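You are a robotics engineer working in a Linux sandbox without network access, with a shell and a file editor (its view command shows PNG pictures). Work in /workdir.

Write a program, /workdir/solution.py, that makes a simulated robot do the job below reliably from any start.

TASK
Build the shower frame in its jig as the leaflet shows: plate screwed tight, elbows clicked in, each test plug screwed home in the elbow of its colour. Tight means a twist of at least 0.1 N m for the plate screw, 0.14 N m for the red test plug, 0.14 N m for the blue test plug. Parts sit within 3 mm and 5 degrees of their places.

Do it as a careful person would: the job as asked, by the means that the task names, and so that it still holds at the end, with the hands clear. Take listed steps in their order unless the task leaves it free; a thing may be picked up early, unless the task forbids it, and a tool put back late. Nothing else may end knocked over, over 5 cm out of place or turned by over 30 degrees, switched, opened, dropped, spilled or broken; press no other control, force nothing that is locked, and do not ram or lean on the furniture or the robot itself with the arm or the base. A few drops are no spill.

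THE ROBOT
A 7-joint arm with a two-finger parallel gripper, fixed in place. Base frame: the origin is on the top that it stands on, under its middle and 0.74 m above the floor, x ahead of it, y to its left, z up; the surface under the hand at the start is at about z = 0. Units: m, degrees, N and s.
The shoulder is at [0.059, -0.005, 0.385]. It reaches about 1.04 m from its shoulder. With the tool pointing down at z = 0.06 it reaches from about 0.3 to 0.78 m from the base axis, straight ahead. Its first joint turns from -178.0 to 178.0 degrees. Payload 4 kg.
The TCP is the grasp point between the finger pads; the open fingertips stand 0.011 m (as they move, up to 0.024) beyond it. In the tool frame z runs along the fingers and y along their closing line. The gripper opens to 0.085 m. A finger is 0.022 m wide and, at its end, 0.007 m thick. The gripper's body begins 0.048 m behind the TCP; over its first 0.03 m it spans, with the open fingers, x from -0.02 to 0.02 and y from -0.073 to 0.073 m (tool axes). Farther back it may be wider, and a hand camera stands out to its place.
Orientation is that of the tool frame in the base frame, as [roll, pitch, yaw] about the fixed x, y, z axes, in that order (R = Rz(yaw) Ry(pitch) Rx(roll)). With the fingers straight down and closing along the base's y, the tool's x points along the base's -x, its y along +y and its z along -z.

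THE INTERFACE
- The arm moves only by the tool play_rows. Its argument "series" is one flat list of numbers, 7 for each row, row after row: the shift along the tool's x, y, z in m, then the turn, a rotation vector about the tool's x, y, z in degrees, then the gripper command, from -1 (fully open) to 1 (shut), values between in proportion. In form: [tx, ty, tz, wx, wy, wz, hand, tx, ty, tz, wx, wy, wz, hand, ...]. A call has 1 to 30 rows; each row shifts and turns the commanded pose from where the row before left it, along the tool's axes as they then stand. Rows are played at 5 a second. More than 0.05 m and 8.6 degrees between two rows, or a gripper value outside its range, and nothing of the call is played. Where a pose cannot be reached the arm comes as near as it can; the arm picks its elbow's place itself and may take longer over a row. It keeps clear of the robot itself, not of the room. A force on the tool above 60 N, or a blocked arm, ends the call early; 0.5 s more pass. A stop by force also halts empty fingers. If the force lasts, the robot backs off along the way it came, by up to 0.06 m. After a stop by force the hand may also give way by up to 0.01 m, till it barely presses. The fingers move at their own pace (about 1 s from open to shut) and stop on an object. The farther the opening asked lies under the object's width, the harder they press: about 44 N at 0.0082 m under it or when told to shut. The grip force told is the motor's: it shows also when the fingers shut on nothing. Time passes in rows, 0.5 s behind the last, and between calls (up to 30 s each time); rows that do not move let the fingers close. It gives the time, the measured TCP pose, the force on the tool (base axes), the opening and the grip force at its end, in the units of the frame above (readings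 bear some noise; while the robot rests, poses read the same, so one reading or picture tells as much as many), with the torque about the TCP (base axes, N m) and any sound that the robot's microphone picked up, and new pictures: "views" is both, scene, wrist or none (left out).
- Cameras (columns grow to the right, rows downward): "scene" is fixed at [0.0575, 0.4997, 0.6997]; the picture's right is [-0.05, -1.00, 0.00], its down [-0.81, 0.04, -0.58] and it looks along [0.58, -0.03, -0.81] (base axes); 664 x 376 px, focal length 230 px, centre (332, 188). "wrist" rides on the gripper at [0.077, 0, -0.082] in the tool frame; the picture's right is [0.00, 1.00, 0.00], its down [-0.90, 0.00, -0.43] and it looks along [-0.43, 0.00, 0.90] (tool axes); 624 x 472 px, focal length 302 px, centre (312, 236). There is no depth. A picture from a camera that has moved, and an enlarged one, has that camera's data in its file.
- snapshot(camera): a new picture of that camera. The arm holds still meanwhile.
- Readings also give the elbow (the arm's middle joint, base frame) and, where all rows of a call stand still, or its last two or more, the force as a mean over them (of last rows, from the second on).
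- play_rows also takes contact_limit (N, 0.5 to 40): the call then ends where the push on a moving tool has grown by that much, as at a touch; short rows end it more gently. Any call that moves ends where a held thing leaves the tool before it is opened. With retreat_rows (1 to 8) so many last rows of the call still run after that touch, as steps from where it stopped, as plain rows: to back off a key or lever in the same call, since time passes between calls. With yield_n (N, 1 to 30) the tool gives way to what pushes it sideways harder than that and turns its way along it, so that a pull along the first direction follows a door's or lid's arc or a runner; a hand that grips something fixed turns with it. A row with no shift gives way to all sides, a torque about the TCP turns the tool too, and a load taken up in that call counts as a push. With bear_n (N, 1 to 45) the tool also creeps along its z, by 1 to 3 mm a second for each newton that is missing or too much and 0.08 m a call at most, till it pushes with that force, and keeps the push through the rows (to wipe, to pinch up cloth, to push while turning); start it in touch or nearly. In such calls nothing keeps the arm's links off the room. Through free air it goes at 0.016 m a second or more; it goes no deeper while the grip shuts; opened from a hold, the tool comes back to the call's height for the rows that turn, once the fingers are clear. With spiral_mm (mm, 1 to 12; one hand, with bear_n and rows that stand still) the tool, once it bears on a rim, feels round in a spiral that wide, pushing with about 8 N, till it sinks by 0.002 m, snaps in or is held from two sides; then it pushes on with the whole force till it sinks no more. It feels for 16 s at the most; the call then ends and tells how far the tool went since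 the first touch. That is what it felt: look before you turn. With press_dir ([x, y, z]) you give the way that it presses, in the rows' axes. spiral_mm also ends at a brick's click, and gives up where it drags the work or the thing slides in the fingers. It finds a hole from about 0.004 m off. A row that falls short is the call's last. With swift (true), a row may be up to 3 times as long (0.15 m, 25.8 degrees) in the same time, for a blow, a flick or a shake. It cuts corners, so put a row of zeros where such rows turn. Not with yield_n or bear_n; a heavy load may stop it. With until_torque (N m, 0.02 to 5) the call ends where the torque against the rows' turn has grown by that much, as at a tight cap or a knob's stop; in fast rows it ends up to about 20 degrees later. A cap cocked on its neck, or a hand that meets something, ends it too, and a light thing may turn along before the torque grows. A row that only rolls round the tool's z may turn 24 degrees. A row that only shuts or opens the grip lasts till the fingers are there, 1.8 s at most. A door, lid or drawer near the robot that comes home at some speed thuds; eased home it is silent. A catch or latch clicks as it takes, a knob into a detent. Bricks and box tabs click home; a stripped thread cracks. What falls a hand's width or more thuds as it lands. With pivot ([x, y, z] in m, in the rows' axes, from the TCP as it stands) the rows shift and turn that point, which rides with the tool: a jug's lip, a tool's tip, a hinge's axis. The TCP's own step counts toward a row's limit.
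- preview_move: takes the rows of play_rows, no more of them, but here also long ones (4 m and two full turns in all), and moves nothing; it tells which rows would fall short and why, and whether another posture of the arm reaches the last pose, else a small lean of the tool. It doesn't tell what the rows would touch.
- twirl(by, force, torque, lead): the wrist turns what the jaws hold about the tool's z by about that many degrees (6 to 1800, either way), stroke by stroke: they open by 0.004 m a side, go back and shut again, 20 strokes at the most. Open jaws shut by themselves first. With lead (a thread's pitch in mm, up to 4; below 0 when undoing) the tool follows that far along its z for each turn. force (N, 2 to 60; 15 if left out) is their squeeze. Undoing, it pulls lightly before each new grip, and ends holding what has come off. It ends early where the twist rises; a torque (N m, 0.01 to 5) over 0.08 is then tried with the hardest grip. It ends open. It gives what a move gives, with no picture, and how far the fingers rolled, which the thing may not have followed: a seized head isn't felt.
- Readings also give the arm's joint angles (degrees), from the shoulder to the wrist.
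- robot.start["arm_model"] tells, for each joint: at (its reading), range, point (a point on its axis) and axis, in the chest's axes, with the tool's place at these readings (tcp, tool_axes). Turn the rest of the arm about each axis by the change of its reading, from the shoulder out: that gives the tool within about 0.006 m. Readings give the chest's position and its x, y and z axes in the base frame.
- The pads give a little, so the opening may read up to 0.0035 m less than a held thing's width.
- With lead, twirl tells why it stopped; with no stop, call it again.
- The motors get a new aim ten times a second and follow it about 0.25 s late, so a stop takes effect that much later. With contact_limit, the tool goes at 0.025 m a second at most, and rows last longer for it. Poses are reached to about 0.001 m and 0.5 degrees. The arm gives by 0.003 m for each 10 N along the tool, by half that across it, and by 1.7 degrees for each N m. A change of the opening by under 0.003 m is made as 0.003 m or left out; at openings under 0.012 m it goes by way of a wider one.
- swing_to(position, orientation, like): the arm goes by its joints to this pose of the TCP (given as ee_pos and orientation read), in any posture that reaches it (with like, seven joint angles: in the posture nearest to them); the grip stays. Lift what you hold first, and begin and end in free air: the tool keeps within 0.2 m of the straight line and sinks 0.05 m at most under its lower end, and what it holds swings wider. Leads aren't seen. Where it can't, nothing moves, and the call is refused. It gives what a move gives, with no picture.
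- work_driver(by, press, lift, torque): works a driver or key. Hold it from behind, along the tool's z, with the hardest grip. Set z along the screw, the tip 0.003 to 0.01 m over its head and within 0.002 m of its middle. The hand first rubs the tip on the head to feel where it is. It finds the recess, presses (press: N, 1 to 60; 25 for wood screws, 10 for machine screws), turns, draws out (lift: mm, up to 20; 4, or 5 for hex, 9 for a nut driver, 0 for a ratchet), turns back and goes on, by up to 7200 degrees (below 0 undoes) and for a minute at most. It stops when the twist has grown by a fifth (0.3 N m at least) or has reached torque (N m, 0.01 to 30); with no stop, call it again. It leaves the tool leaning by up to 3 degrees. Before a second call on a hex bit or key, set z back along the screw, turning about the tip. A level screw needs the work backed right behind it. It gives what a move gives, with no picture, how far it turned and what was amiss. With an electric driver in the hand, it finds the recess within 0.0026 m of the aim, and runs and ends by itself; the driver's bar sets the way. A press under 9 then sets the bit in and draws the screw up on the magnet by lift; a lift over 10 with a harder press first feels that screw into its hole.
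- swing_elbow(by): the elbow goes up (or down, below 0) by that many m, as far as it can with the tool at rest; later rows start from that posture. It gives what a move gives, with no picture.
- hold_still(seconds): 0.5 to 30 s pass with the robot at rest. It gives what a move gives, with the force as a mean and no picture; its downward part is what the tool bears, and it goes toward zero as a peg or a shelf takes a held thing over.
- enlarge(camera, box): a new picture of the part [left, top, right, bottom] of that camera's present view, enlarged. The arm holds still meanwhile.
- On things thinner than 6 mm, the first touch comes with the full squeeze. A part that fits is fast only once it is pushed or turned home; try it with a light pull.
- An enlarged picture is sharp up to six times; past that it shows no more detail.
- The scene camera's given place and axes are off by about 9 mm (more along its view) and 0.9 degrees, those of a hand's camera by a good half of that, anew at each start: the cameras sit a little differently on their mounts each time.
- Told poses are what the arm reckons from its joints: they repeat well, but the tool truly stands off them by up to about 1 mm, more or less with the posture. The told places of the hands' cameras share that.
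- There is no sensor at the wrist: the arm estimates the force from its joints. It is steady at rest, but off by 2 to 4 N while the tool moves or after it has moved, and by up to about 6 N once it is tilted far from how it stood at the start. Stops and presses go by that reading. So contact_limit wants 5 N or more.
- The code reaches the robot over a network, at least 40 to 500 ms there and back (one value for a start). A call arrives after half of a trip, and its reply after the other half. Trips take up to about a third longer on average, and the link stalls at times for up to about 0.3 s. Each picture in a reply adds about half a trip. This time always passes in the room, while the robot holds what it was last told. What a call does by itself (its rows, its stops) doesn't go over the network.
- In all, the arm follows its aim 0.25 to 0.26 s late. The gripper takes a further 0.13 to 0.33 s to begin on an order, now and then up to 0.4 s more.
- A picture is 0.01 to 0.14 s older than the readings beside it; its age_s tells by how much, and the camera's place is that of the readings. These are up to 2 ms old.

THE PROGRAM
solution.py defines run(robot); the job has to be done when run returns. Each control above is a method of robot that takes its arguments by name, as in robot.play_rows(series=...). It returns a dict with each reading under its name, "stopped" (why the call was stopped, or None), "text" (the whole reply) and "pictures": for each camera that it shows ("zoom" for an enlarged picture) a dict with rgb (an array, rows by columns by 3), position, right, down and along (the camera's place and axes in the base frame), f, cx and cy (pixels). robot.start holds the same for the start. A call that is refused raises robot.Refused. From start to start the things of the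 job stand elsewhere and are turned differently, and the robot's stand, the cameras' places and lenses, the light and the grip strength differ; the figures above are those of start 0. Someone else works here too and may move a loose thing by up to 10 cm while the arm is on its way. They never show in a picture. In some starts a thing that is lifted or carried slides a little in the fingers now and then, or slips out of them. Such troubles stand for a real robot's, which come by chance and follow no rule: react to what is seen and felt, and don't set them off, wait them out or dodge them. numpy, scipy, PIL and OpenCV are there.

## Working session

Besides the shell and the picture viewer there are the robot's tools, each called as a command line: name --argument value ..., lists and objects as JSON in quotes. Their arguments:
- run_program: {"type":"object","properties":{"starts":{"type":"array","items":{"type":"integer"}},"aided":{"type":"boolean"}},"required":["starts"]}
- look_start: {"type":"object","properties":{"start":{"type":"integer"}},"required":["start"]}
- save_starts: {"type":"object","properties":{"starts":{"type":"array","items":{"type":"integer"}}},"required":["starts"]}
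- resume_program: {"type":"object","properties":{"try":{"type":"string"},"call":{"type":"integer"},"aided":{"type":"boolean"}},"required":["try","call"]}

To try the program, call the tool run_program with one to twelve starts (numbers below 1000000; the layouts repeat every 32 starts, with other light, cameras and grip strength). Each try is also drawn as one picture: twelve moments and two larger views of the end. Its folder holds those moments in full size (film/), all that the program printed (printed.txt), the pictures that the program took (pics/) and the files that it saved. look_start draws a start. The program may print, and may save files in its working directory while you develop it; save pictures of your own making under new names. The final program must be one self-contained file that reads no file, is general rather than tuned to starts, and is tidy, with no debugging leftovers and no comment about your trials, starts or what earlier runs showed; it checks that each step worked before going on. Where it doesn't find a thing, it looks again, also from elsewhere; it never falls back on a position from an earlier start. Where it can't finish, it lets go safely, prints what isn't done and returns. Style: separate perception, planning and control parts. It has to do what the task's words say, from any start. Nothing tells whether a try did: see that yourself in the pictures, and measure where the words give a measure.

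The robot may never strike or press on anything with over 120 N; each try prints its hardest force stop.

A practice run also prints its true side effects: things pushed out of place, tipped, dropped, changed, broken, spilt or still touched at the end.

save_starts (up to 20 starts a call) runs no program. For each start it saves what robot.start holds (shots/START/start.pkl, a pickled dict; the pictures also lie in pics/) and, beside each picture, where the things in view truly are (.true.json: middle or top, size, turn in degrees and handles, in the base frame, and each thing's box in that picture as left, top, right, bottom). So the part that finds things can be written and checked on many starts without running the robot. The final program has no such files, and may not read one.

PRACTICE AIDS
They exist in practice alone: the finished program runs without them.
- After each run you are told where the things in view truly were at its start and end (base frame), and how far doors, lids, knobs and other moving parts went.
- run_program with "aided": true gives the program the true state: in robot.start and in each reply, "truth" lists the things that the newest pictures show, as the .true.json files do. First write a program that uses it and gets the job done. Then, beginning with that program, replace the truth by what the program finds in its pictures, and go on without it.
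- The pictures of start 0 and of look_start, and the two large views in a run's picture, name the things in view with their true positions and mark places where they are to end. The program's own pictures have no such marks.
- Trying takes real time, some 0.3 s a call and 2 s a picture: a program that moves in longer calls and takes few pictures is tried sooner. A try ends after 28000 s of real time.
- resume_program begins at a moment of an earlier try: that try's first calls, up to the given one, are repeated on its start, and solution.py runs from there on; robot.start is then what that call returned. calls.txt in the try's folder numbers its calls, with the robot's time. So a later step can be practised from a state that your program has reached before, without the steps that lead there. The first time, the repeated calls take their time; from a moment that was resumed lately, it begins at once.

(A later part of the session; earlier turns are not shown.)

View /workdir/runs/067_start288/film.png

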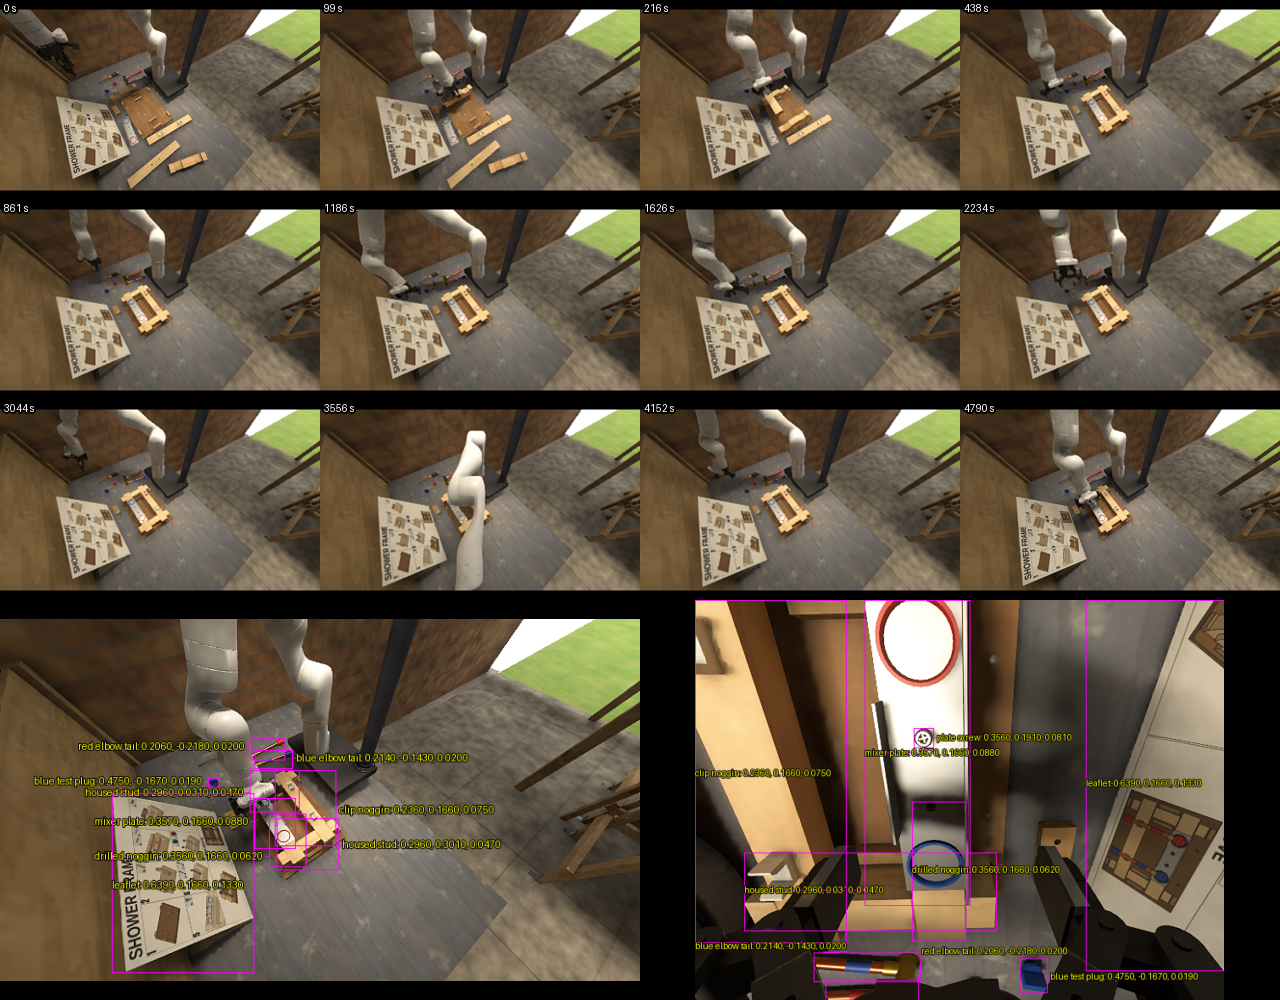

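```bash
cd /workdir && L=runs/067_start288/log.txt; sed -n '390,545p' $L | sed -E 's/ F\[[^]]*\] T\[[^]]*\]//; s/\{.like.: [^}]*\}//; s/mixer plate \[[^;]*;//' | cut -c1-190
```

```text
=== 7 second plate screw in its insert (call 382, cpu 108)
  #383 play_rows 1  t922.5 [356.4, 190.7, 124.6] [179.9, 0.2, -0.1] w84.8 g0 q[34, 35, 2, 124, -3, 21, -30] ez0.73
  #384 play_rows 3  t924.0 [356.6, 191.6, 137.9] [179.9, 0.2, -0.1] w84.8 g0 q[34, 33, 2, 124, -3, 23, -30] ez0.74
  #385 swing_to 0  t926.7 [453.2, 41.9, 137.2] [180.0, 0.0, 5.3] w84.8 g0 q[6, 36, 0, 116, 0, 28, -1] ez0.72
  #386 play_rows 6  t928.6 [453.0, 41.9, 91.7] [179.9, 0.0, 5.3] w84.8 g0 q[6, 42, 0, 117, 0, 21, -1] ez0.69
 fit69 refit screw stand s0.78 n228 (480.2 39.2 -0.9 y90.06 t0.0) d[-0.32 -0.01 -0.64][ 0.   0.  -0.3]
  #388 play_rows 3  t930.5 [452.9, 42.0, 97.4] [179.9, 0.0, 5.3] w84.8 g0 q[6, 42, 0, 117, 0, 22, -1] ez0.70
  #389 swing_to 0  t933.3 [586.8, -83.5, 232.1] [-179.9, -0.1, -9.4] w84.8 g0 q[-8, 39, 1, 83, -1, 58, 1] ez0.71
 round screw stand s0.66 n247
 round blue test plug s0.56 n289
 round red test plug s0.00 n0
 round screwdriver s0.73 n64
  #391 swing_to 0  t948.1 [568.1, -106.6, 167.8] [-179.6, -0.4, 100.4] w84.8 g0 q[-12, 44, -1, 89, 0, 48, 112] ez0.69
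  #392 play_rows 7  t950.2 [568.1, -106.1, 63.5] [-179.6, -0.4, 100.4] w84.8 g0 q[-13, 54, -1, 91, 1, 36, 111] ez0.63
 fit74 refit second plate screw s0.57 n309 (563.7 -83.5 5.3 y160.50 t78.4) d[-0.3  -0.21 -0.07][ 0.06 -0.   -0.01]
  #394 play_rows 1  t956.1 [568.3, -106.2, 63.7] [-179.6, -0.4, 100.4] w28.8 g0 q[-13, 54, -1, 91, 1, 36, 111] ez0.63
  #395 play_rows 5  t957.8 [569.6, -87.5, 46.7] [-179.6, -0.4, 100.4] w28.8 g0 q[-11, 56, -1, 91, 1, 34, 110] ez0.62
 fit75 refit second plate screw s0.08 n284 (563.2 -79.9 5.0 y158.72 t78.4) d[ 0.59 -3.23  1.6 ][ 1.74 -0.   -0.36]
 hunt second plate screw (563.7 -83.5 5.3 y160.50 t78.4)
  #397 play_rows 1  t960.5 [569.7, -87.6, 46.7] [-179.6, -0.4, 100.4] w84.8 g0 q[-11, 56, -1, 91, 1, 34, 110] ez0.62
  #398 play_rows 7  t962.6 [558.9, -113.9, 76.8] [-180.0, 0.0, 80.6] w84.8 g0 q[-10, 52, 5, 93, -6, 35, 99] ez0.64
  screw hunt15 [ 0.57 -0.09  0.  ]
   -> (563.9 -83.1 7.8 y160.51 t79.0) (566.0 -79.7 17.8 y0.00 t0.0) (572.4 -85.6 7.8 y-12.73 t79.0)
  #400 play_rows 3  t966.8 [560.1, -114.2, 110.6] [179.9, 0.0, 80.6] w84.8 g0 q[-10, 48, 5, 93, -6, 39, 98] ez0.66
  #401 swing_to 0  t968.9 [542.3, -132.6, 109.8] [-167.6, -20.7, 48.1] w84.8 g0 q[-30, 53, -1, 90, -29, 50, 101] ez0.64
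  #402 play_rows 6  t970.9 [542.2, -132.7, 65.6] [-167.6, -20.7, 48.2] w84.8 g0 q[-31, 58, -2, 89, -29, 46, 103] ez0.61
  #404 play_rows 4  t972.9 [541.8, -132.7, 113.2] [-167.6, -20.7, 48.2] w84.8 g0 q[-30, 52, -2, 90, -28, 50, 100] ez0.64
  #405 swing_to 0  t978.0 [524.9, -285.1, 112.4] [166.8, 18.7, 69.2] w84.8 g0 q[-22, 47, -1, 103, 51, 24, 47] ez0.67
  #406 swing_to 0  t982.6 [549.2, -110.9, 113.5] [162.3, 9.9, 108.8] w84.8 g0 q[-13, 42, 0, 117, 120, -2, 4] ez0.70
  #407 play_rows 5  t984.4 [549.3, -110.5, 81.1] [162.4, 9.9, 108.8] w84.8 g0 q[-21, 48, -11, 116, 122, 7, 5] ez0.67
  confirm hunt16 [ 0.56 -0.08  0.01]
   => 0.81 (563.5 -83.8 5.4 y160.55 t77.8)  plate screw [0.569, -0.085, 0.004] -20.0 t79;
  truth  plate screw [0.569, -0.085, 0.004] -20.0 t79;
 found (563.5 -83.8 5.4 y160.55 t77.8) middle [569.16 -85.79   4.1 ]
  #409 play_rows 3  t993.8 [549.3, -110.5, 113.5] [162.3, 9.9, 108.8] w84.8 g0 q[-13, 42, 1, 117, 118, -2, 6] ez0.70
  #410 swing_to 0  t998.3 [584.7, -256.2, 133.4] [154.1, -7.9, 8.7] w84.8 g0 q[-16, 47, 0, 99, 54, 26, -26] ez0.67
  #411 swing_to 0  t1002.5 [580.8, -110.1, 120.4] [178.7, 10.6, -80.0] w84.8 g0 q[-17, 52, 1, 81, -12, 53, -55] ez0.64
 fit76 refit second plate screw s0.65 n267 (563.4 -83.1 5.2 y161.05 t77.8) d[ 0.27 -0.59  0.3 ][-0.5   0.    0.11]
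  #413 play_rows 1  t1012.3 [580.8, -110.0, 120.3] [178.7, 10.6, -79.9] w28.4 g0 q[-17, 52, 1, 81, -12, 53, -55] ez0.64
  #414 play_rows 5  t1014.4 [581.3, -109.9, 212.4] [178.8, 10.5, -79.9] w28.4 g0 q[-16, 45, 2, 78, -11, 64, -57] ez0.68
  #415 swing_to 0  t1024.0 [569.8, -87.5, 181.7] [-178.7, -0.7, 100.5] w28.4 g0 q[-11, 43, -2, 88, 2, 51, 109] ez0.69
  #416 play_rows 8  t1026.3 [569.9, -86.9, 46.6] [-178.7, -0.7, 100.5] w28.4 g0 q[-11, 56, -1, 90, 2, 35, 109] ez0.62
 fit77 refit second plate screw s0.13 n210 (566.1 -79.2 5.2 y135.74 t77.8) d[-0.28 -4.59 -1.25][24.74 -0.03 -5.37]
 hunt second plate screw (563.4 -83.1 5.2 y161.05 t77.8)
  #418 play_rows 1  t1029.0 [570.1, -87.0, 47.0] [-178.7, -0.7, 100.5] w85.2 g0 q[-11, 56, -1, 90, 2, 35, 109] ez0.62
  #419 play_rows 6  t1031.4 [569.5, -87.0, 199.4] [-178.9, -0.6, 100.6] w85.2 g0 q[-11, 41, -2, 87, 1, 53, 110] ez0.70
  #420 swing_to 0  t1033.2 [558.7, -113.6, 98.0] [179.9, -0.1, 80.7] w85.2 g0 q[-13, 50, 0, 93, 0, 37, 94] ez0.66
  #421 play_rows 5  t1034.9 [558.6, -113.4, 76.8] [180.0, -0.1, 80.6] w85.2 g0 q[-13, 52, 0, 93, 0, 35, 94] ez0.64
  screw hunt17 [ 0.57 -0.09  0.  ]
   -> (563.8 -82.7 7.8 y160.66 t79.0) (564.4 -83.1 5.1 y180.00 t180.0) (565.9 -79.3 18.0 y0.00 t0.0)
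  #423 play_rows 3  t1038.8 [558.9, -113.5, 110.2] [179.9, -0.1, 80.6] w85.2 g0 q[-13, 48, 0, 93, 0, 39, 93] ez0.67
  #424 swing_to 0  t1041.2 [542.0, -132.5, 109.8] [-167.7, -20.7, 48.5] w85.2 g0 q[-30, 53, -1, 90, -29, 50, 101] ez0.64
  #425 play_rows 6  t1043.1 [541.9, -132.4, 66.0] [-167.7, -20.7, 48.6] w85.2 g0 q[-31, 58, -2, 89, -29, 46, 103] ez0.61
  #427 play_rows 4  t1045.1 [541.7, -132.9, 113.2] [-167.4, -20.6, 48.4] w85.2 g0 q[-30, 52, -2, 89, -28, 50, 100] ez0.64
  #428 swing_to 0  t1050.2 [524.7, -285.3, 112.1] [166.8, 19.0, 69.5] w85.2 g0 q[-21, 47, 0, 103, 51, 24, 47] ez0.67
  #429 swing_to 0  t1054.9 [549.1, -110.2, 113.7] [162.4, 9.9, 108.9] w85.2 g0 q[-13, 42, 0, 117, 126, -2, -3] ez0.70
  #430 play_rows 5  t1056.6 [549.0, -109.8, 80.8] [162.5, 9.8, 108.9] w85.2 g0 q[-20, 47, -9, 116, 128, 6, -1] ez0.67
  confirm hunt18 [ 0.56 -0.08  0.01]
   => 0.81 (563.5 -83.5 5.1 y160.63 t77.6)  plate screw [0.569, -0.085, 0.004] -20.0 t79;
  truth  plate screw [0.569, -0.085, 0.004] -20.0 t79;
 found (563.5 -83.5 5.1 y160.63 t77.6) middle [569.12 -85.53   3.81]
  #432 play_rows 3  t1068.8 [549.0, -109.4, 113.7] [162.4, 9.8, 108.9] w85.2 g0 q[-13, 42, 1, 117, 125, -2, -1] ez0.70
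  #433 swing_to 0  t1073.1 [597.4, -219.4, 136.4] [167.3, 24.9, 97.6] w85.2 g0 q[-13, 46, 0, 103, 63, 21, 56] ez0.68
  #434 swing_to 0  t1077.2 [569.6, -106.7, 113.6] [-178.6, -0.4, 100.2] w85.2 g0 q[-11, 49, 1, 89, -1, 43, 113] ez0.66
  #435 play_rows 6  t1079.1 [569.0, -106.2, 63.6] [-178.6, -0.5, 100.2] w85.2 g0 q[-12, 55, 1, 89, -1, 37, 113] ez0.63
 fit78 refit second plate screw s0.57 n308 (563.7 -83.4 5.7 y160.46 t77.6) d[-0.62 -0.19 -0.06][ 0.16 -0.   -0.04]
  #437 play_rows 1  t1086.6 [568.9, -106.2, 63.5] [-178.6, -0.5, 100.2] w28.4 g0 q[-12, 55, 1, 89, -1, 37, 113] ez0.63
  #438 play_rows 5  t1088.6 [569.3, -106.7, 182.0] [-178.7, -0.4, 100.2] w28.4 g0 q[-11, 43, 1, 87, -1, 52, 113] ez0.69
  #439 swing_to 0  t1098.4 [570.7, -90.4, 182.1] [178.7, 10.4, -80.1] w28.4 g0 q[-14, 45, 2, 83, -12, 58, -57] ez0.68
  #440 play_rows 8  t1100.7 [570.5, -89.7, 49.1] [178.7, 10.5, -80.1] w28.4 g0 q[-16, 58, 0, 85, -13, 43, -55] ez0.60
 fit79 refit second plate screw s0.62 n255 (563.6 -83.3 5.3 y161.30 t77.6) d[0.4  0.01 0.07][-0.82  0.    0.18]
  #442 play_rows 4  t1102.5 [570.4, -89.6, 48.2] [178.7, 10.5, -79.6] w28.4 g0 q[-16, 58, 0, 85, -13, 43, -54] ez0.60
  #443 play_rows 6 {'contact_limit': 9} t1104.5 [570.5, -89.8, 28.9] [178.7, 10.5, -79.6] w28.4 g0 q[-16, 61, 0, 84, -13, 41, -54] ez0.59
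  #444 play_rows 7 {'contact_limit': 6} t1106.8 [571.0, -90.4, 25.6] [178.8, 10.4, -79.5] w28.4 g0 q[-16, 61, 0, 84, -13, 41, -54] ez0.59 stopped in row 7: the force on the tool changed by a
  #445 play_rows 1  t1108.8 [571.2, -91.2, 28.2] [178.9, 10.4, -79.5] w0.0 g44 q[-16, 61, 0, 84, -13, 41, -54] ez0.59
!!! second plate screw in its insert: the fingers closed to 0 mm on the second plate screw
  #446 play_rows 1  t1110.5 [570.7, -91.2, 28.1] [178.7, 10.4, -79.6] w14.8 g0 q[-16, 61, 0, 84, -13, 41, -54] ez0.59
  #447 play_rows 7  t1112.6 [571.6, -90.1, 65.6] [178.8, 10.4, -79.6] w14.8 g0 q[-15, 57, 0, 85, -13, 45, -54] ez0.62
 hunt second plate screw (563.6 -83.3 6.4 y161.30 t77.6)
  #448 play_rows 1  t1114.9 [571.5, -90.1, 65.1] [178.8, 10.5, -79.1] w85.2 g0 q[-15, 57, 0, 85, -13, 45, -54] ez0.61
  #449 play_rows 6  t1117.0 [571.2, -89.6, 200.9] [178.8, 10.4, -79.1] w85.2 g0 q[-14, 44, 2, 82, -12, 61, -57] ez0.69
  #450 swing_to 0  t1119.0 [573.4, -89.3, 171.3] [-179.9, 24.2, -99.4] w85.2 g0 q[-24, 47, 0, 86, -29, 56, -57] ez0.67
  #451 play_rows 7  t1121.1 [573.3, -89.3, 82.1] [-179.9, 24.1, -99.3] w85.2 g0 q[-24, 56, -1, 87, -31, 47, -52] ez0.62
  screw hunt19 [ 0.57 -0.09  0.  ]
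   -> (573.8 -74.0 7.8 y96.06 t79.0) (573.9 -77.5 7.8 y96.33 t79.0)
  #453 play_rows 5  t1126.2 [573.7, -89.5, 201.7] [-179.8, 24.0, -99.3] w85.2 g0 q[-23, 44, 2, 85, -28, 60, -59] ez0.68
  #454 swing_to 0  t1135.0 [564.7, -107.8, 171.2] [-179.8, -0.2, 81.0] w85.2 g0 q[-14, 43, -3, 90, 2, 48, 91] ez0.69
  #455 play_rows 7  t1137.2 [564.8, -108.5, 81.7] [179.9, 0.0, 81.0] w85.2 g0 q[-13, 52, -1, 92, 2, 36, 92] ez0.64
  #457 play_rows 4  t1139.1 [564.3, -108.5, 136.4] [179.9, 0.0, 81.0] w85.2 g0 q[-13, 46, -2, 91, 2, 42, 92] ez0.68
  #458 swing_to 0  t1142.9 [540.9, -101.0, 136.6] [-156.1, 0.1, -9.1] w85.2 g0 q[-26, 48, 0, 92, -30, 51, 39] ez0.66
  #459 play_rows 6  t1144.8 [541.3, -100.8, 77.4] [-156.1, 0.0, -9.0] w85.2 g0 q[-27, 55, -1, 92, -32, 44, 42] ez0.63
  confirm hunt20 [ 0.57 -0.07  0.01]
   => 0.63 (574.3 -71.8 5.5 y95.17 t79.7)  plate screw [0.575, -0.077, 0.004] 3.0 t79;
  truth  plate screw [0.575, -0.077, 0.004] 3.0 t79;
 found (574.3 -71.8 5.5 y95.17 t79.7) middle [574.99 -77.78   4.39]
  #461 play_rows 3  t1148.5 [540.7, -101.2, 116.2] [-156.2, 0.0, -9.0] w85.2 g0 q[-26, 51, 0, 93, -30, 48, 40] ez0.65
  #462 swing_to 0  t1151.6 [453.2, 41.8, 116.5] [-179.9, -0.2, 5.2] w85.2 g0 q[6, 39, 0, 117, -1, 24, 0] ez0.71
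  #463 play_rows 5  t1153.3 [452.8, 41.7, 91.3] [-179.9, -0.2, 5.2] w85.2 g0 q[6, 42, 0, 117, -1, 20, 0] ez0.69
 fit80 refit screw stand s0.77 n227 (480.0 39.4 -1.1 y90.04 t0.0) d[ 0.23  0.15 -0.25][ 0.    0.   -0.03]
  #465 play_rows 3  t1155.2 [453.0, 41.7, 97.5] [-179.9, -0.2, 5.2] w85.2 g0 q[6, 42, 0, 117, -1, 21, 0] ez0.70
  #466 swing_to 0  t1158.1 [593.1, -75.7, 232.6] [-179.9, 0.0, -8.5] w84.8 g0 q[-8, 40, 1, 82, -1, 58, 1] ez0.71
 round screw stand s0.66 n260
 round blue test plug s0.60 n280
 round red test plug s0.00 n0
  #468 swing_to 0  t1164.3 [565.5, -104.2, 167.3] [-179.9, 0.0, 81.3] w85.2 g0 q[-13, 43, -2, 90, 2, 47, 92] ez0.69
  #469 play_rows 6  t1166.3 [565.7, -104.3, 87.5] [-179.9, 0.0, 81.3] w85.2 g0 q[-13, 51, -2, 92, 3, 37, 91] ez0.65
  #471 play_rows 4  t1168.2 [565.6, -103.9, 136.7] [-179.9, 0.0, 81.3] w85.2 g0 q[-12, 46, -1, 91, 1, 43, 92] ez0.68
  #472 swing_to 0  t1172.0 [543.8, -102.7, 136.0] [-155.9, -0.2, -8.5] w85.2 g0 q[-26, 49, 0, 92, -30, 51, 40] ez0.66
  #473 play_rows 6  t1173.9 [543.2, -102.1, 82.0] [-155.9, -0.2, -8.5] w85.2 g0 q[-27, 55, -1, 92, -32, 45, 43] ez0.63
 fit84 refit second plate screw s0.31 n585 (574.5 -73.5 7.8 y96.05 t79.7) d[-2.58 -0.06 -1.26][-0.86 -0.    0.16]
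 hunt second plate screw (574.3 -71.8 5.5 y95.17 t79.7)
  #475 play_rows 4  t1176.2 [543.5, -102.5, 136.7] [-156.0, -0.2, -8.5] w85.2 g0 q[-26, 49, 0, 92, -30, 51, 39] ez0.66
  #476 swing_to 0  t1179.9 [565.4, -106.9, 136.6] [-179.9, 0.1, 81.4] w85.2 g0 q[-13, 46, -2, 91, 2, 43, 91] ez0.68
  #477 play_rows 6  t1181.8 [565.9, -106.6, 76.6] [-179.9, 0.1, 81.4] w85.2 g0 q[-13, 52, -1, 92, 2, 36, 92] ez0.64
  screw hunt21 [ 0.57 -0.08  0.  ]
   ->
  #479 play_rows 3  t1185.6 [565.5, -106.5, 97.9] [-179.9, 0.1, 81.4] w85.2 g0 q[-13, 50, -1, 92, 2, 38, 92] ez0.65
  #480 swing_to 0  t1187.1 [569.7, -76.9, 175.1] [-179.9, 0.1, 81.4] w85.2 g0 q[-10, 42, -2, 90, 2, 48, 89] ez0.70
  #482 play_rows 3  t1188.9 [569.8, -77.3, 197.8] [-179.9, 0.1, 81.4] w85.2 g0 q[-10, 40, -2, 89, 2, 51, 88] ez0.70
  #483 swing_to 0  t1192.9 [572.5, -73.5, 197.3] [-179.8, 0.0, 21.6] w85.2 g0 q[-9, 41, 0, 88, 0, 51, 30] ez0.70
  #484 play_rows 5  t1194.7 [572.3, -73.6, 175.1] [-179.8, 0.0, 21.6] w85.2 g0 q[-9, 43, 0, 89, 0, 48, 30] ez0.69
  #486 play_rows 3  t1196.6 [572.2, -73.6, 184.2] [-179.8, 0.0, 21.6] w85.2 g0 q[-9, 42, 0, 89, 0, 49, 30] ez0.70
  #487 swing_to 0  t1200.5 [512.5, -69.3, 163.6] [160.1, -0.1, 81.3] w85.2 g0 q[-9, 32, 0, 124, 1, 4, 90] ez0.74
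  #489 swing_to 0  t1203.7 [499.0, -22.2, 113.8] [179.9, 0.0, 91.0] w85.2 g0 q[-5, 42, -2, 108, 3, 30, 91] ez0.70
  #490 play_rows 5  t1205.4 [499.3, -22.7, 76.3] [179.9, 0.0, 91.0] w85.2 g0 q[-5, 47, -2, 108, 4, 25, 91] ez0.67
  screw hunt22 [0.5  0.01 0.  ]
   ->
  #492 play_rows 3  t1209.3 [499.0, -22.9, 113.7] [179.8, 0.0, 91.0] w85.2 g0 q[-4, 42, -2, 108, 2, 30, 92] ez0.70
  #493 swing_to 0  t1212.2 [490.3, -197.7, 113.4] [-162.4, 10.0, 39.6] w85.2 g0 q[-24, 56, 0, 77, 1, 67, 62] ez0.62
  #494 play_rows 5  t1213.9 [490.1, -197.2, 79.0] [-162.5, 9.9, 39.7] w85.2 g0 q[-24, 60, 0, 77, 1, 64, 62] ez0.60
  screw hunt23 [ 0.49 -0.17  0.  ]
   ->
  #496 play_rows 3  t1218.2 [490.1, -197.5, 114.0] [-162.5, 9.9, 39.7] w85.2 g0 q[-24, 56, 0, 77, 1, 67, 62] ez0.62
  #497 swing_to 0  t1222.4 [452.9, 20.4, 114.2] [180.0, 0.0, 2.2] w85.2 g0 q[3, 39, 0, 117, 0, 24, 0] ez0.71
  #498 play_rows 5  t1224.1 [452.9, 20.3, 91.8] [180.0, 0.0, 2.2] w85.2 g0 q[3, 42, 0, 117, -1, 20, 0] ez0.70
  screw hunt24 [0.48 0.02 0.02]
   ->
  #500 play_rows 6  t1228.8 [473.6, 54.1, 76.2] [-180.0, 0.1, 6.6] w85.2 g0 q[7, 46, 0, 113, 0, 22, -1] ez0.68
  screw hunt25 [0.5  0.05 0.  ]
   ->
  #502 play_rows 3  t1232.6 [474.0, 53.4, 117.9] [-180.0, 0.0, 6.6] w85.2 g0 q[7, 40, 0, 112, 0, 28, -1] ez0.71
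  #503 swing_to 0  t1238.6 [419.2, -43.6, 117.5] [179.9, -0.1, 87.8] w85.2 g0 q[-7, 37, 0, 123, 0, 20, 95] ez0.72
  #504 play_rows 5  t1240.3 [419.2, -43.4, 76.2] [179.9, -0.1, 87.8] w85.2 g0 q[-7, 43, 0, 123, 0, 13, 95] ez0.69
  screw hunt26 [ 0.43 -0.01  0.  ]
   ->
  #506 play_rows 3  t1243.9 [419.3, -43.3, 117.8] [179.8, -0.1, 87.8] w85.2 g0 q[-8, 37, -1, 123, 1, 20, 94] ez0.72
  #507 swing_to 0  t1245.4 [481.9, 28.2, 116.7] [-179.8, 0.3, 97.7] w85.2 g0 q[3, 41, -2, 111, 3, 28, 91] ez0.70
  #508 play_rows 5  t1247.1 [482.3, 27.8, 91.6] [-179.9, 0.2, 97.6] w85.2 g0 q[2, 44, -2, 111, 4, 25, 91] ez0.69
  screw hunt27 [0.48 0.06 0.02]
   ->
  #510 play_rows 5  t1251.9 [481.5, 28.4, 201.8] [-180.0, 0.2, 97.6] w85.2 g0 q[2, 31, -3, 108, 2, 42, 92] ez0.75
  #511 swing_to 0  t1257.3 [652.8, -96.4, 255.2] [141.4, 4.4, 91.0] w85.2 g0 q[-14, 31, -3, 112, 72, -3, 32] ez0.75
  #512 swing_to 0  t1262.1 [406.4, -50.9, 200.6] [179.7, -24.2, 91.1] w85.2 g0 q[-25, 31, 3, 116, 150, -50, -38] ez0.75
  #513 play_rows 8  t1264.4 [406.4, -50.4, 73.0] [-179.8, -23.9, 91.0] w85.2 g0 q[-29, 49, -3, 117, 142, -31, -26] ez0.66
  screw hunt28 [0.41 0.01 0.02]
   ->
```

```bash
cd /workdir && cat src/40_planning.py
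```

```text
# =============================================================================
# Planning: what the arm can reach, what the hand would hit, and ways between poses
# =============================================================================

FULL_OPENING = 0.085


def paced(poses, step):
    """Rows along a chain of poses that start and end gently, at most step metres each."""
    costs = [1e-9]
    for a, b in zip(poses, poses[1:]):
        distance, angle = gap(a, b)
        rolled = angle_between(a[:3, 2], b[:3, 2]) < 0.05 and distance < 0.01 * MM
        costs.append(max(distance / step, angle / (16 if rolled else min(8, 300 * step)), 1e-9))
    marks = np.cumsum(costs)
    count = int(np.ceil(marks[-1] + 2))
    speed = np.minimum(1, np.minimum(np.arange(count) + 1, count - np.arange(count)) / 3)
    rows = []
    for mark in np.cumsum(speed) / speed.sum() * marks[-1]:
        i = int(np.clip(np.searchsorted(marks, mark), 1, len(poses) - 1))
        rows.append(blend(poses[i - 1], poses[i], np.clip(1 - (marks[i] - mark) / costs[i], 0, 1)))
    return rows


class Reach:
    """The arm as two links between the shoulder and the wrist, and the hand beyond that."""

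    def __init__(self, start):
        model = start["arm_model"]
        points = np.array(model["point"]) + start["chest position"]
        self.shoulder = np.r_[points[0, :2], points[1, 2]]
        self.upper = np.linalg.norm(points[3] - points[1])
        self.fore = np.linalg.norm(points[5] - points[3])
        self.hand = np.linalg.norm(np.array(model["tcp"]) - model["point"][5])

    def azimuth(self, point):
        return heading(point - self.shoulder)

    def polar(self, radius, azimuth, height, roll=0.0, lean=(0.0, 0.0)):
        """A pose as the first joint sees it. The hand points down, but for a lean round the radius and across it."""
        return (flat(*self.shoulder[:2], height, azimuth) @ twist([radius, 0, 0, *np.radians(lean), 0])
                @ tool_down((0, 0, 0), roll))

    def at_radius(self, pose, radius):
        outward = (pose[:3, 3] - self.shoulder) * (1, 1, 0)
        return shift(*(radius * unit(outward) - outward)) @ pose

    def pose_of(self, joints):
        """About the pose of the tool at some joint angles."""
        pose = shift(*self.shoulder) @ turn(EZ, joints[0])
        for length, bend, spin in zip((self.upper, self.fore, self.hand), joints[1::2], joints[2::2]):
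            pose = pose @ turn(EY, bend) @ shift(z=length) @ turn(EZ, -spin)
        return pose @ turn(EZ, 180)

    def posture(self, pose, like=None):
        """About the joint angles for a pose with the elbow up, and the places of elbow and wrist; None out of reach.

        The wrist has two ways to stand: it takes the one nearer to like, or else the one farther from its ends.
        """
        wrist = pose[:3, 3] - self.hand * pose[:3, 2]
        offset = wrist - self.shoulder
        span = np.linalg.norm(offset)
        cosine = (span ** 2 - self.upper ** 2 - self.fore ** 2) / (2 * self.upper * self.fore)
        if not np.cos(np.radians(142)) < cosine < np.cos(np.radians(16)):
            return None
        fold = np.arccos(cosine)
        lean = np.arccos(offset[2] / span) - np.arctan2(self.fore * np.sin(fold), self.upper + self.fore * cosine)
        upper = turn(EZ, heading(offset)) @ turn(EY, np.degrees(lean))
        hand = inv(upper @ turn(EY, np.degrees(fold))) @ pose @ turn(EZ, 180)
        side, bend = heading(hand[:3, 2]), np.degrees(np.arccos(np.clip(hand[2, 2], -1, 1)))
        roll = heading((turn(EY, -bend) @ turn(EZ, -side) @ hand)[:3, 0])
        ways = wrap(np.array([(-side, bend, -roll), (180 - side, -bend, 180 - roll)]))
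        way = ways[np.abs(ways - (0 if like is None else like[4:])).max(1).argmin()]
        joints = np.r_[heading(offset), np.degrees(lean), 0, np.degrees(fold), way]
        return joints, self.shoulder + self.upper * upper[:3, 2], wrist

    def carry_on(self, joints, poses):
        """The joint angles to which some come as the tool goes along a chain of poses."""
        for pose in sampled(poses)[1:]:
            joints = self.posture(pose, joints)[0]
        return joints

    def sweep(self, a, b):
        """The poses that the tool passes as the joints go evenly from one set of angles to another."""
        return [self.pose_of(joints) for joints in np.linspace(a, b, 2 + int(np.abs(b - a) @ (4, 4, 2, 3, 2, 2, 1) / 12))]

    def detours(self, a, b):
        """Chains of joint angles from one set to another: by way of other radii, or with the arm drawn up."""
        for radius in (0.42, 0.34, 0.5):
            stops = [self.posture(self.at_radius(self.pose_of(end), radius), end) for end in (a, b)]
            if all(stops):
                yield [a, stops[0][0], stops[1][0], b]
        for lean in (12, 0, -12):
            yield [a, *(np.r_[self.azimuth(self.pose_of(end)[:3, 3]), lean, 0, 134, end[4], np.clip(end[5], -25, 25), end[6]]
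                        for end in (a, b)), b]

    def hops(self, a, b):
        """Joint angles at which to pause between two sets, so that the tool neither sags nor swings wide."""
        points = np.array([pose[:3, 3] for pose in self.sweep(a, b)])
        if (np.linalg.norm(points - np.linspace(points[0], points[-1], len(points)), axis=1).max() < 0.12
                and points[:, 2].min() > points[[0, -1], 2].min() - 0.03):
            return [b]
        return self.hops(a, (a + b) / 2) + self.hops((a + b) / 2, b)

    def strain(self, pose, leeway=0):
        """How awkward a pose is: about 0 if easy, 1 if near a limit, infinite if past one by over leeway degrees."""
        posture = self.posture(pose)
        if posture is None:
            return np.inf
        azimuth, _, _, fold, side, bend, roll = posture[0]
        winding = max(abs(wrap(side + roll)), abs(side), abs(roll))
        if max(winding - 160, abs(bend) - 108, -150 - azimuth, azimuth - 115) > leeway:
            return np.inf
        return float(ramp(winding, 90, 160) ** 2 * 3 + ramp(fold, 135, 142) + ramp(fold, 40, 16)
                     + ramp(abs(bend), 85, 108) + ramp(abs(np.sin(np.radians(side)) * bend), 25, 80)
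                     + 2 * ramp(abs(azimuth + 10), 85, 125))


def distance_between(shape, pose, other, other_pose, horizon):
    """About the gap between two shapes, or the horizon if it is wider than that."""
    nearest = horizon
    for a, b, relative in ((shape, other, inv(other_pose) @ pose), (other, shape, inv(pose) @ other_pose)):
        points = apply(relative, a.probes)
        low, high = b.bounds
        if np.any(points.min(0) > high + horizon) or np.any(points.max(0) < low - horizon):
            return horizon
        points = points[np.all((points > low - horizon) & (points < high + horizon), axis=1)]
        if len(points):
            nearest = min(nearest, b.distance(points).min())
    return nearest


class Planner:
    """Chooses grasps, places to look from and ways, among the things of the scene."""

    HORIZON, SWING_ROOM, NO_CLIMB = 0.025, 0.02, 0.005

    def __init__(self, reach, scene):
        self.reach, self.scene = reach, scene
        self.failed, self.rolled = [], collections.Counter()

    def clearance(self, tool, opening, load=None, ignore=(), bench=True):
        """The least gap from the hand, its load and the forearm to all that isn't ignored."""
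        scene, posture = self.scene, self.reach.posture(tool)
        if posture is None:
            return -np.inf
        moving = [(hand_shape(round(opening, 3), True), tool)]
        if load:
            moving.append((load.thing.shape, tool @ load.hold))
        standing = scene.bodies(*ignore, load and load.thing)
        if scene.jig.pose is not None:
            standing.append((scene.room, scene.jig.pose))
        gaps = [distance_between(*a, *b, self.HORIZON) for a in moving for b in standing]
        forearm = np.linspace(posture[1], posture[2], 6)
        gaps += [(shape.distance(apply(inv(pose), forearm)) - np.linspace(*girth, 6)).min() for shape, pose in standing
                 for other, girth in ((scene.room, (0.12, 0.06)), (scene.leaflet.shape, (0.06, 0.085))) if shape is other]
        if bench:
            gaps += [apply(pose, shape.probes)[:, 2].min() - scene.level for shape, pose in moving]
        return min(gaps)

    def is_free(self, poses, margin, *state, **options):
        return (all(np.isfinite(self.reach.strain(pose, 6)) for pose in poses[1:])
                and all(self.clearance(pose, *state, **options) >= margin for pose in poses))

    def cruising_height(self, tool, opening, load):
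        """The height of the TCP at which the hand and its load pass over anything loose on the bench."""
        lowest = apply(tool, hand_shape(round(opening, 3), True).probes)[:, 2].min()
        if load:
            lowest = min(lowest, apply(tool @ load.hold, load.thing.shape.probes)[:, 2].min())
        return self.scene.level + 0.085 + tool[2, 3] - lowest

    def climb(self, pose, height, *state):
        """A chain of poses from a pose up to a height and into the clear, if need be out from under something."""
        top = shift(z=max(0, height - pose[2, 3])) @ pose
        margin = min(self.clearance(pose, *state) - 1 * MM, 3 * MM)
        outward = unit(pose[:3, 3] * (1, 1, 0))
        for aside in (0, 0.02, 0.04, 0.07, -0.03, -0.06, -0.1):
            for first in ((0.005, 0.025, height) if aside else (0,)):
                low = shift(z=min(first, top[2, 3] - pose[2, 3])) @ pose
                chain = [pose, low, shift(*(aside * outward)) @ low, shift(*(aside * outward)) @ top]
                if self.clearance(chain[-1], *state) > 8 * MM and self.is_free(sampled(chain), margin, *state):
                    return chain
        return None

    def route(self, start, joints, goal, *state):
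        """A free way for the hand: a chain of poses up, joint angles to swing through, and a chain of poses on.

        Swings are less exact than rows, so a narrow way is given as poses throughout.
        """
        reach = self.reach
        floor = max(self.cruising_height(pose, *state) for pose in (start, goal))
        margin = min(0.015, *(self.clearance(pose, *state) - 1 * MM for pose in (start, goal)))
        if np.all(np.less(gap(start, goal), (0.06, 20))) and self.goes_straight(joints, start, goal, margin, *state):
            return [start], [], [start, goal]
        narrow, needed = None, 4 * MM
        for rise, direct in sorted(itertools.product((0, 0.02, 0.04, 0.07, 0.1, 0.15, 0.22), (True, False)),
                                   key=lambda option: option[0] - 0.11 * option[1]):
            up, down = self.climb(start, floor + rise, *state), self.climb(goal, floor + rise, *state)
            if up is None or down is None or reach.posture(goal) is None:
                continue
            ends = (reach.carry_on(joints, up) if gap(up[0], up[-1])[0] > self.NO_CLIMB else joints,
                    reach.carry_on(reach.posture(goal)[0], down))
            for stops in [ends] if direct else reach.detours(*ends):
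                arcs = [reach.sweep(a, b) for a, b in zip(stops, stops[1:])]
                drift = np.linspace((up[-1] - arcs[0][0])[:3, 3], 0, len(arcs[0]))
                arc = [shift(*off) @ pose for off, pose in zip(drift, arcs[0])] + sum(arcs[1:], [])
                room = self.room_along(arc, needed, *state)
                if room >= self.SWING_ROOM:
                    return up, [hop for a, b in zip(stops, stops[1:]) for hop in reach.hops(a, b)], down[::-1]
                if room >= needed:
                    narrow, needed = (up, [], up[-1:] + arc[1:-1] + down[::-1]), min(room + 4 * MM, self.SWING_ROOM)
            if narrow is None and not direct and self.goes_straight(ends[0], up[-1], down[-1], needed, *state):
                narrow = up, [], up[-1:] + down[::-1]
        if narrow is None:
            raise NoWay("found no free way for the hand")
        return narrow

    def goes_straight(self, joints, start, goal, margin, *state):
        """Whether the straight way between two poses is free and doesn't wind the wrist up."""
        return (self.is_free(sampled([start, goal]), margin, *state)
                and np.abs(self.reach.carry_on(joints, [start, goal])[4:]).max() < 160)

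    def room_along(self, poses, needed, *state):
        """The least clearance along a way at cruising height; 0 if it sinks under that or lacks what is needed."""
        if any(pose[2, 3] < self.cruising_height(pose, *state) - 0.015 for pose in poses):
            return 0
        gaps = list(itertools.takewhile(lambda room: room >= needed, (self.clearance(pose, *state) for pose in poses)))
        return min(gaps) if len(gaps) == len(poses) else 0

    def viewpoints(self, point, distance, near, mount, patch=0.0):
        """Poses from which the camera sees a point, and a patch round it, from above; first those near a given pose."""
        options = []
        azimuth = self.reach.azimuth(point)
        leans = ((0, 0), (0, -20), (0, 20), (0, -40), (24, 0), (-24, 0))
        for roll, lean, back in itertools.product(range(-120, 121, 30), leans, (0, 0.06)):
            tool = self.reach.polar(0.4, azimuth, 0, roll, lean)
            tool[:3, 3] = point - tool[:3, :3] @ (mount[:3, 3] + (distance + back) * turn(EY, -17)[:3, 2])
            cost = self.effort(tool) + np.hypot(*lean) / 25 + gap(near, tool)[1] / 120 + 100 * back
            if np.isfinite(cost):
                spot, eye = point + 3 * MM * EZ, apply(tool, mount[:3, 3])
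                cost += 12 * self.scene.hidden(spot, eye) + 10 * (patch and self.scene.hidden(spot, eye, radius=patch))
                options.append((cost, len(options), tool))
        return (tool for _, _, tool in sorted(options) if self.clearance(tool, FULL_OPENING) > 0.015)

    def effort(self, tool):
        """How awkward it is to work at a pose and to rise from it; more so where the like has failed before."""
        if tool[2, 2] > -0.28:
            return np.inf
        failures = sum(gap(tool, other)[0] < 8 * MM and np.abs(np.diag(inv(other) @ tool)[:3]).min() > 0.985
                       for other in self.failed)
        return max(self.reach.strain(tool), min(3, 0.5 * self.reach.strain(shift(z=0.08) @ tool))) + 2 * failures

    def choose(self, thing, grasps, seats, limit=np.inf):
        """The easiest grasp with which a thing can be taken and put on one of its seats: (grasp, seat, opening)."""
        options = []
        for grasp in grasps:
            cost = grasp.cost + self.effort(grasp.on(thing))
            if cost < limit:
                options += [(cost + self.effort(seat @ grasp.tool), len(options) + i, grasp, seat)
                            for i, seat in enumerate(seats)]
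        best, rooms = None, {}
        for cost, _, grasp, seat in sorted(options):
            if cost >= limit:
                break
            for spare in grasp.spares:
                opening = min(grasp.width + 2 * spare, FULL_OPENING)
                if (id(grasp), spare) not in rooms:
                    rooms[id(grasp), spare] = self.room_for(thing, grasp.on(thing), grasp.width, opening)
                room = rooms[id(grasp), spare]
                if room > 0.7 * MM:
                    room = min(room, self.room_for(thing, seat @ grasp.tool, grasp.width, min(opening, grasp.width + 8 * MM)))
                total = cost + 3 * ramp(min(room, spare), 5 * MM, 0) ** 2
                if room > 0.7 * MM and total < limit:
                    best, limit = (grasp, seat, opening), total
        return best

    def release(self, thing, grasp):
        """How to let a thing go so that it ends as upright as may be: a cost, its pose over z = 0, and which way ends up."""
        shape, back, sides = thing.shape, -grasp.tool[:3, 2], grasp.tool[:3, :2].T
        leans = np.radians(np.arange(0, 73, 6))[:, None, None]
        across = unit(np.vstack([sides, -sides, EZ - back * back[2] + 1e-4 * sides[1]]))
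        ups = (np.cos(leans) * back + np.sin(leans) * across).reshape(-1, 3)
        ups = np.vstack([ups, EZ]) if angle_between(back, EZ) < 72 else ups
        ups = thing.pose[2:3, :3] if thing in self.scene.screws else ups
        doubt = 0.15 + 0.25 * np.abs(ups @ sides[1])[:, None]
        ends = shape.toppled(unit(ups + doubt * unit(back - ups * (ups @ back)[:, None] + 1e-6)))
        hand = apply(grasp.tool, hand_shape(round(min(grasp.width + 10 * MM, FULL_OPENING), 3), True).probes)
        feet = (shape.probes @ ups.T).min(0)
        falls = np.maximum(0, feet - (hand @ ups.T).min(0))
        left, tips, leaning = (np.degrees(np.arccos(cosine.clip(-1, 1))) for cosine in (ends[:, 2], (ends * ups).sum(1), ups @ back))
        costs = ((left > 15) * (2 + left / 12) + tips / 25 + falls / 0.01 + ((ups @ shape.filling.mean(0) - feet) / 0.036) ** 2
                 + (leaning / 50) ** 2 + 3 * (ups @ sides[1]) ** 2)
        best = costs.argmin()
        return costs[best], shift(z=falls[best] - feet[best]) @ stood_on(ups[best]), ends[best]

    def rightings(self, thing, up):
        """The best few grasps with which to go on righting a thing that lies on the bench with a direction upward."""
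        foot, options = (thing.shape.probes @ up).min(), []
        for grasp in tumbled_grasps(thing.name):
            lean = angle_between(up, -grasp.tool[:3, 2])
            if lean < 52 and (apply(grasp.tool, hand_shape(round(grasp.width, 3), True).probes) @ up).min() > foot:
                options.append((self.release(thing, grasp)[0] + grasp.cost + (lean / 50) ** 2, len(options), grasp))
        return [grasp for cost, _, grasp in sorted(options)[:8] if cost < min(options)[0] + 2]

    def places_to_release(self, thing, grasp):
        """Poses over free bench at which to let a thing go, so that it ends on its foot or can be righted from there."""
        _, released, up = self.release(thing, grasp)
        needs = [[grasp]]
        if angle_between(up, EZ) > 15 and thing not in self.scene.screws:
            rested = stood_on(released[:3, :3] @ up) @ released
            rested[:2, 3] += (apply(released, thing.shape.filling) - apply(rested, thing.shape.filling)).mean(0)[:2]
            rested[2, 3] -= apply(rested, thing.shape.probes)[:, 2].min()
            needs.append([then._replace(tool=inv(released) @ rested @ then.tool) for then in self.rightings(thing, up)])
        return self.clear_spots(thing, released, [grasps for grasps in needs if grasps], thing.middle)

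    def way_to_clear(self, thing):
        """Grasps with which a badly lying part can be taken to free bench and the places for it there, or None."""
        def kind(grasp):
            return thing.name, grasp.width, *thing.pose[2, :3].round()

        options = []
        for grasp in tumbled_grasps(thing.name):
            tool = grasp.on(thing)
            if tool[2, 2] < -0.55 and np.isfinite(self.effort(tool)):
                cost = self.release(thing, grasp)[0] + grasp.cost + self.effort(tool) + 2 * (1 + tool[2, 2])
                options.append((cost + 2 * self.rolled[kind(grasp)], len(options), grasp))
        for room, (_, _, grasp) in itertools.product((2.5 * MM, 1.2 * MM, 0.7 * MM), sorted(options)):
            tool = grasp.on(thing)
            for spare in grasp.spares:
                opening = min(grasp.width + 2 * spare, FULL_OPENING)
                if self.straddles(thing, tool, grasp.width, opening) and self.room_for(thing, tool, grasp.width, opening) > room:
                    grasp = grasp._replace(spares=[spare])
                    spots = self.places_to_release(thing, grasp)
                    if spots:
                        self.rolled[kind(grasp)] += 1
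                        return [grasp], spots
                    break
        return None

    def is_awkward(self, screw):
        """Whether a screw stands on its head, or lies where the fingers have missed it twice."""
        return screw.pose[2, 2] < -0.87 or sum(np.linalg.norm((tool[:3, 3] - screw.middle)[:2]) < 0.025 for tool in self.failed) > 1

    def way_to_turn(self, screw, need, near):
        """Grasps with which a screw can be laid near a point so that another grasp takes it, and the places, or None."""
        way = lying_screw_grasps(), self.clear_spots(screw, lying_screw(0, 0, 0, 0), [[need]], near)
        return way if self.choose(screw, *way) else None

    def straddles(self, thing, tool, width, opening):
        """Whether the hand gets round a thing, over the bench, and closes on it with nothing but the pads."""
        hands = [(hand_shape(round(wide, 3), True), shift(*rise * way_out(tool)) @ tool)
                 for rise, wide in ((0, width + 4 * MM), (0, opening), (0.012, opening), (0.03, opening))]
        return all(apply(pose, hand.probes)[:, 2].min() > self.scene.level - MM
                   and distance_between(hand, pose, thing.shape, thing.pose, 5 * MM) > MM for hand, pose in hands)

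    def way_to_drag(self, thing):
        """Where to press on a hemmed-in part with the shut fingers, and a slide that gains room round it."""
        def gaps(slide):
            pose = shift(*slide + 3 * MM * EZ) @ thing.pose
            return np.array([distance_between(thing.shape, pose, *body, 0.04) for body in self.scene.bodies(thing)])

        def crowding(slide):
            return ((1 - gaps(slide).clip(0) / 0.04) ** 2).sum() + 2 * np.linalg.norm(slide)

        inside = apply(thing.pose, thing.shape.filling)
        over = inside[np.linalg.norm((inside - inside.mean(0))[:, :2], axis=1).argmin()] + 0.2 * EZ
        top = over - EZ * thing.shape.entry(apply(inv(thing.pose), over), -thing.pose[2:3, :3])[0]
        tip = shift(z=fingertip(0))
        tools = [shift(*top) @ touch.tool @ tip @ turn(EX, side) @ shift(x * MM, y * MM) @ inv(tip)
                 for side in (0, 18, -18, 36, -36) for x, y in ((0, 0), (0, 4), (0, -4), (9, 0), (-9, 0))
                 for touch in pinches([(0, 0, 0, yaw, 0) for yaw in range(0, 180, 30)], 0, LEANS)]
        tools = (tool for tool in sorted(tools, key=lambda tool: round(self.effort(tool) + 10 * tool[2, 2], 1))
                 if distance_between(hand_shape(0, True), shift(z=6 * MM) @ tool, thing.shape, thing.pose, 5 * MM) > 2 * MM
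                 and self.is_free([shift(z=0.03) @ tool, tool], 2 * MM, 0, ignore=[thing], bench=False))
        tools = list(itertools.islice(tools, 100))
        slides = [apply(turn(EZ, angle), length * EX) for length in (0.02, 0.04, 0.07, 0.11) for angle in range(0, 360, 15)]
        least, limit = np.minimum(gaps(0 * EX), 3 * MM) - MM, max(crowding(0 * EX), 0.05)
        for cost, slide in sorted((crowding(slide), tuple(slide)) for slide in slides):
            way = sampled([np.eye(4), shift(*slide)])
            if (cost < limit and self.scene.on_bench(apply(way[-1], inside)[:, :2], 0.02).all()
                    and all(np.all(gaps(step[:3, 3]) > least) for step in way)):
                for tool in tools:
                    if self.is_free([step @ tool for step in way], 2 * MM, 0, ignore=[thing], bench=False):
                        return tool, way[-1]
        raise NoWay(f"found no way to take the {thing.name}")

    def clear_spots(self, thing, resting, needs, near):
        """Places on free bench for a thing in its resting pose, close to it and a point.

        Each of the needs is a list of grasps, of which one has to be possible there.
        """
        def has_room(pose, grasp, room):
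            tool, opening = pose @ grasp.tool, min(grasp.width + 0.02, FULL_OPENING)
            return self.effort(tool) < 0.08 / room and self.room_for(thing, tool, grasp.width, opening) > 0.6 * room

        scene, options = self.scene, []
        resting = shift(*-apply(resting, thing.shape.filling.mean(0))[:2]) @ resting
        spots = np.array([thing.middle] + [apply(turn(EZ, azimuth), (radius, 0, 0)) + self.reach.shoulder
                                           for radius in np.arange(0.28, 0.66, 0.06)
                                           for azimuth in np.arange(-100, 100, 3.2 / radius)])[:, :2]
        for spot, yaw in itertools.product(spots[scene.vacant(spots, thing, margin=0.05)], range(0, 360, 30)):
            pose = flat(*spot, scene.level, self.reach.azimuth(np.r_[spot, 0]) + yaw) @ resting
            if scene.vacant(apply(pose, thing.shape.filling)[:, :2], thing, margin=0.04).all():
                way = np.linalg.norm(pose[:3, 3] - thing.middle) + np.linalg.norm(pose[:3, 3] - near)
                effort = sum(min(self.effort(pose @ grasp.tool) for grasp in grasps[:3]) for grasps in needs)
                options.append((2 * way + effort, len(options), pose))
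        for room in (0.035, 0.02, 0.008):
            free = (pose for cost, _, pose in sorted(options) if cost < 0.16 / room
                    and all(distance_between(thing.shape, pose, *body, room) >= room for body in scene.bodies(thing))
                    and all(any(has_room(pose, grasp, room) for grasp in grasps) for grasps in needs))
            free = list(itertools.islice(free, 6))
            if free:
                break
        return free

    def room_for(self, thing, tool, width, opening):
        """The least gap round the fingers as they come down to a pose and close.

        They may touch what a screw lies on, but nothing else may be between them.
        """
        if apply(tool, hand_shape(round(width, 3), True).probes)[:, 2].min() < self.scene.level - 2.5 * MM:
            return -np.inf
        states = [(0, opening), (0, width), (0.015, opening), (0.04, opening), (0.08, opening)]
        if thing in self.scene.screws and angle_between(thing.pose[:3, 2], EZ) > 30:
            tool = shift(z=4 * MM * (thing.middle[2] > self.scene.level + 0.012)) @ tool
            states.append((0, width / 3))
        return min(self.clearance(shift(*rise * way_out(tool)) @ tool, wide, ignore=[thing], bench=False) for rise, wide in states)


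def sampled(chain):
    """Poses close enough together along a chain to check it for collisions."""
    poses = chain[:1]
    for a, b in zip(chain, chain[1:]):
        count = int(np.ceil(max(gap(a, b)[0] / 0.015, gap(a, b)[1] / 5) - 1e-6))
        poses += [blend(a, b, (i + 1) / count) for i in range(count)]
    return poses
```

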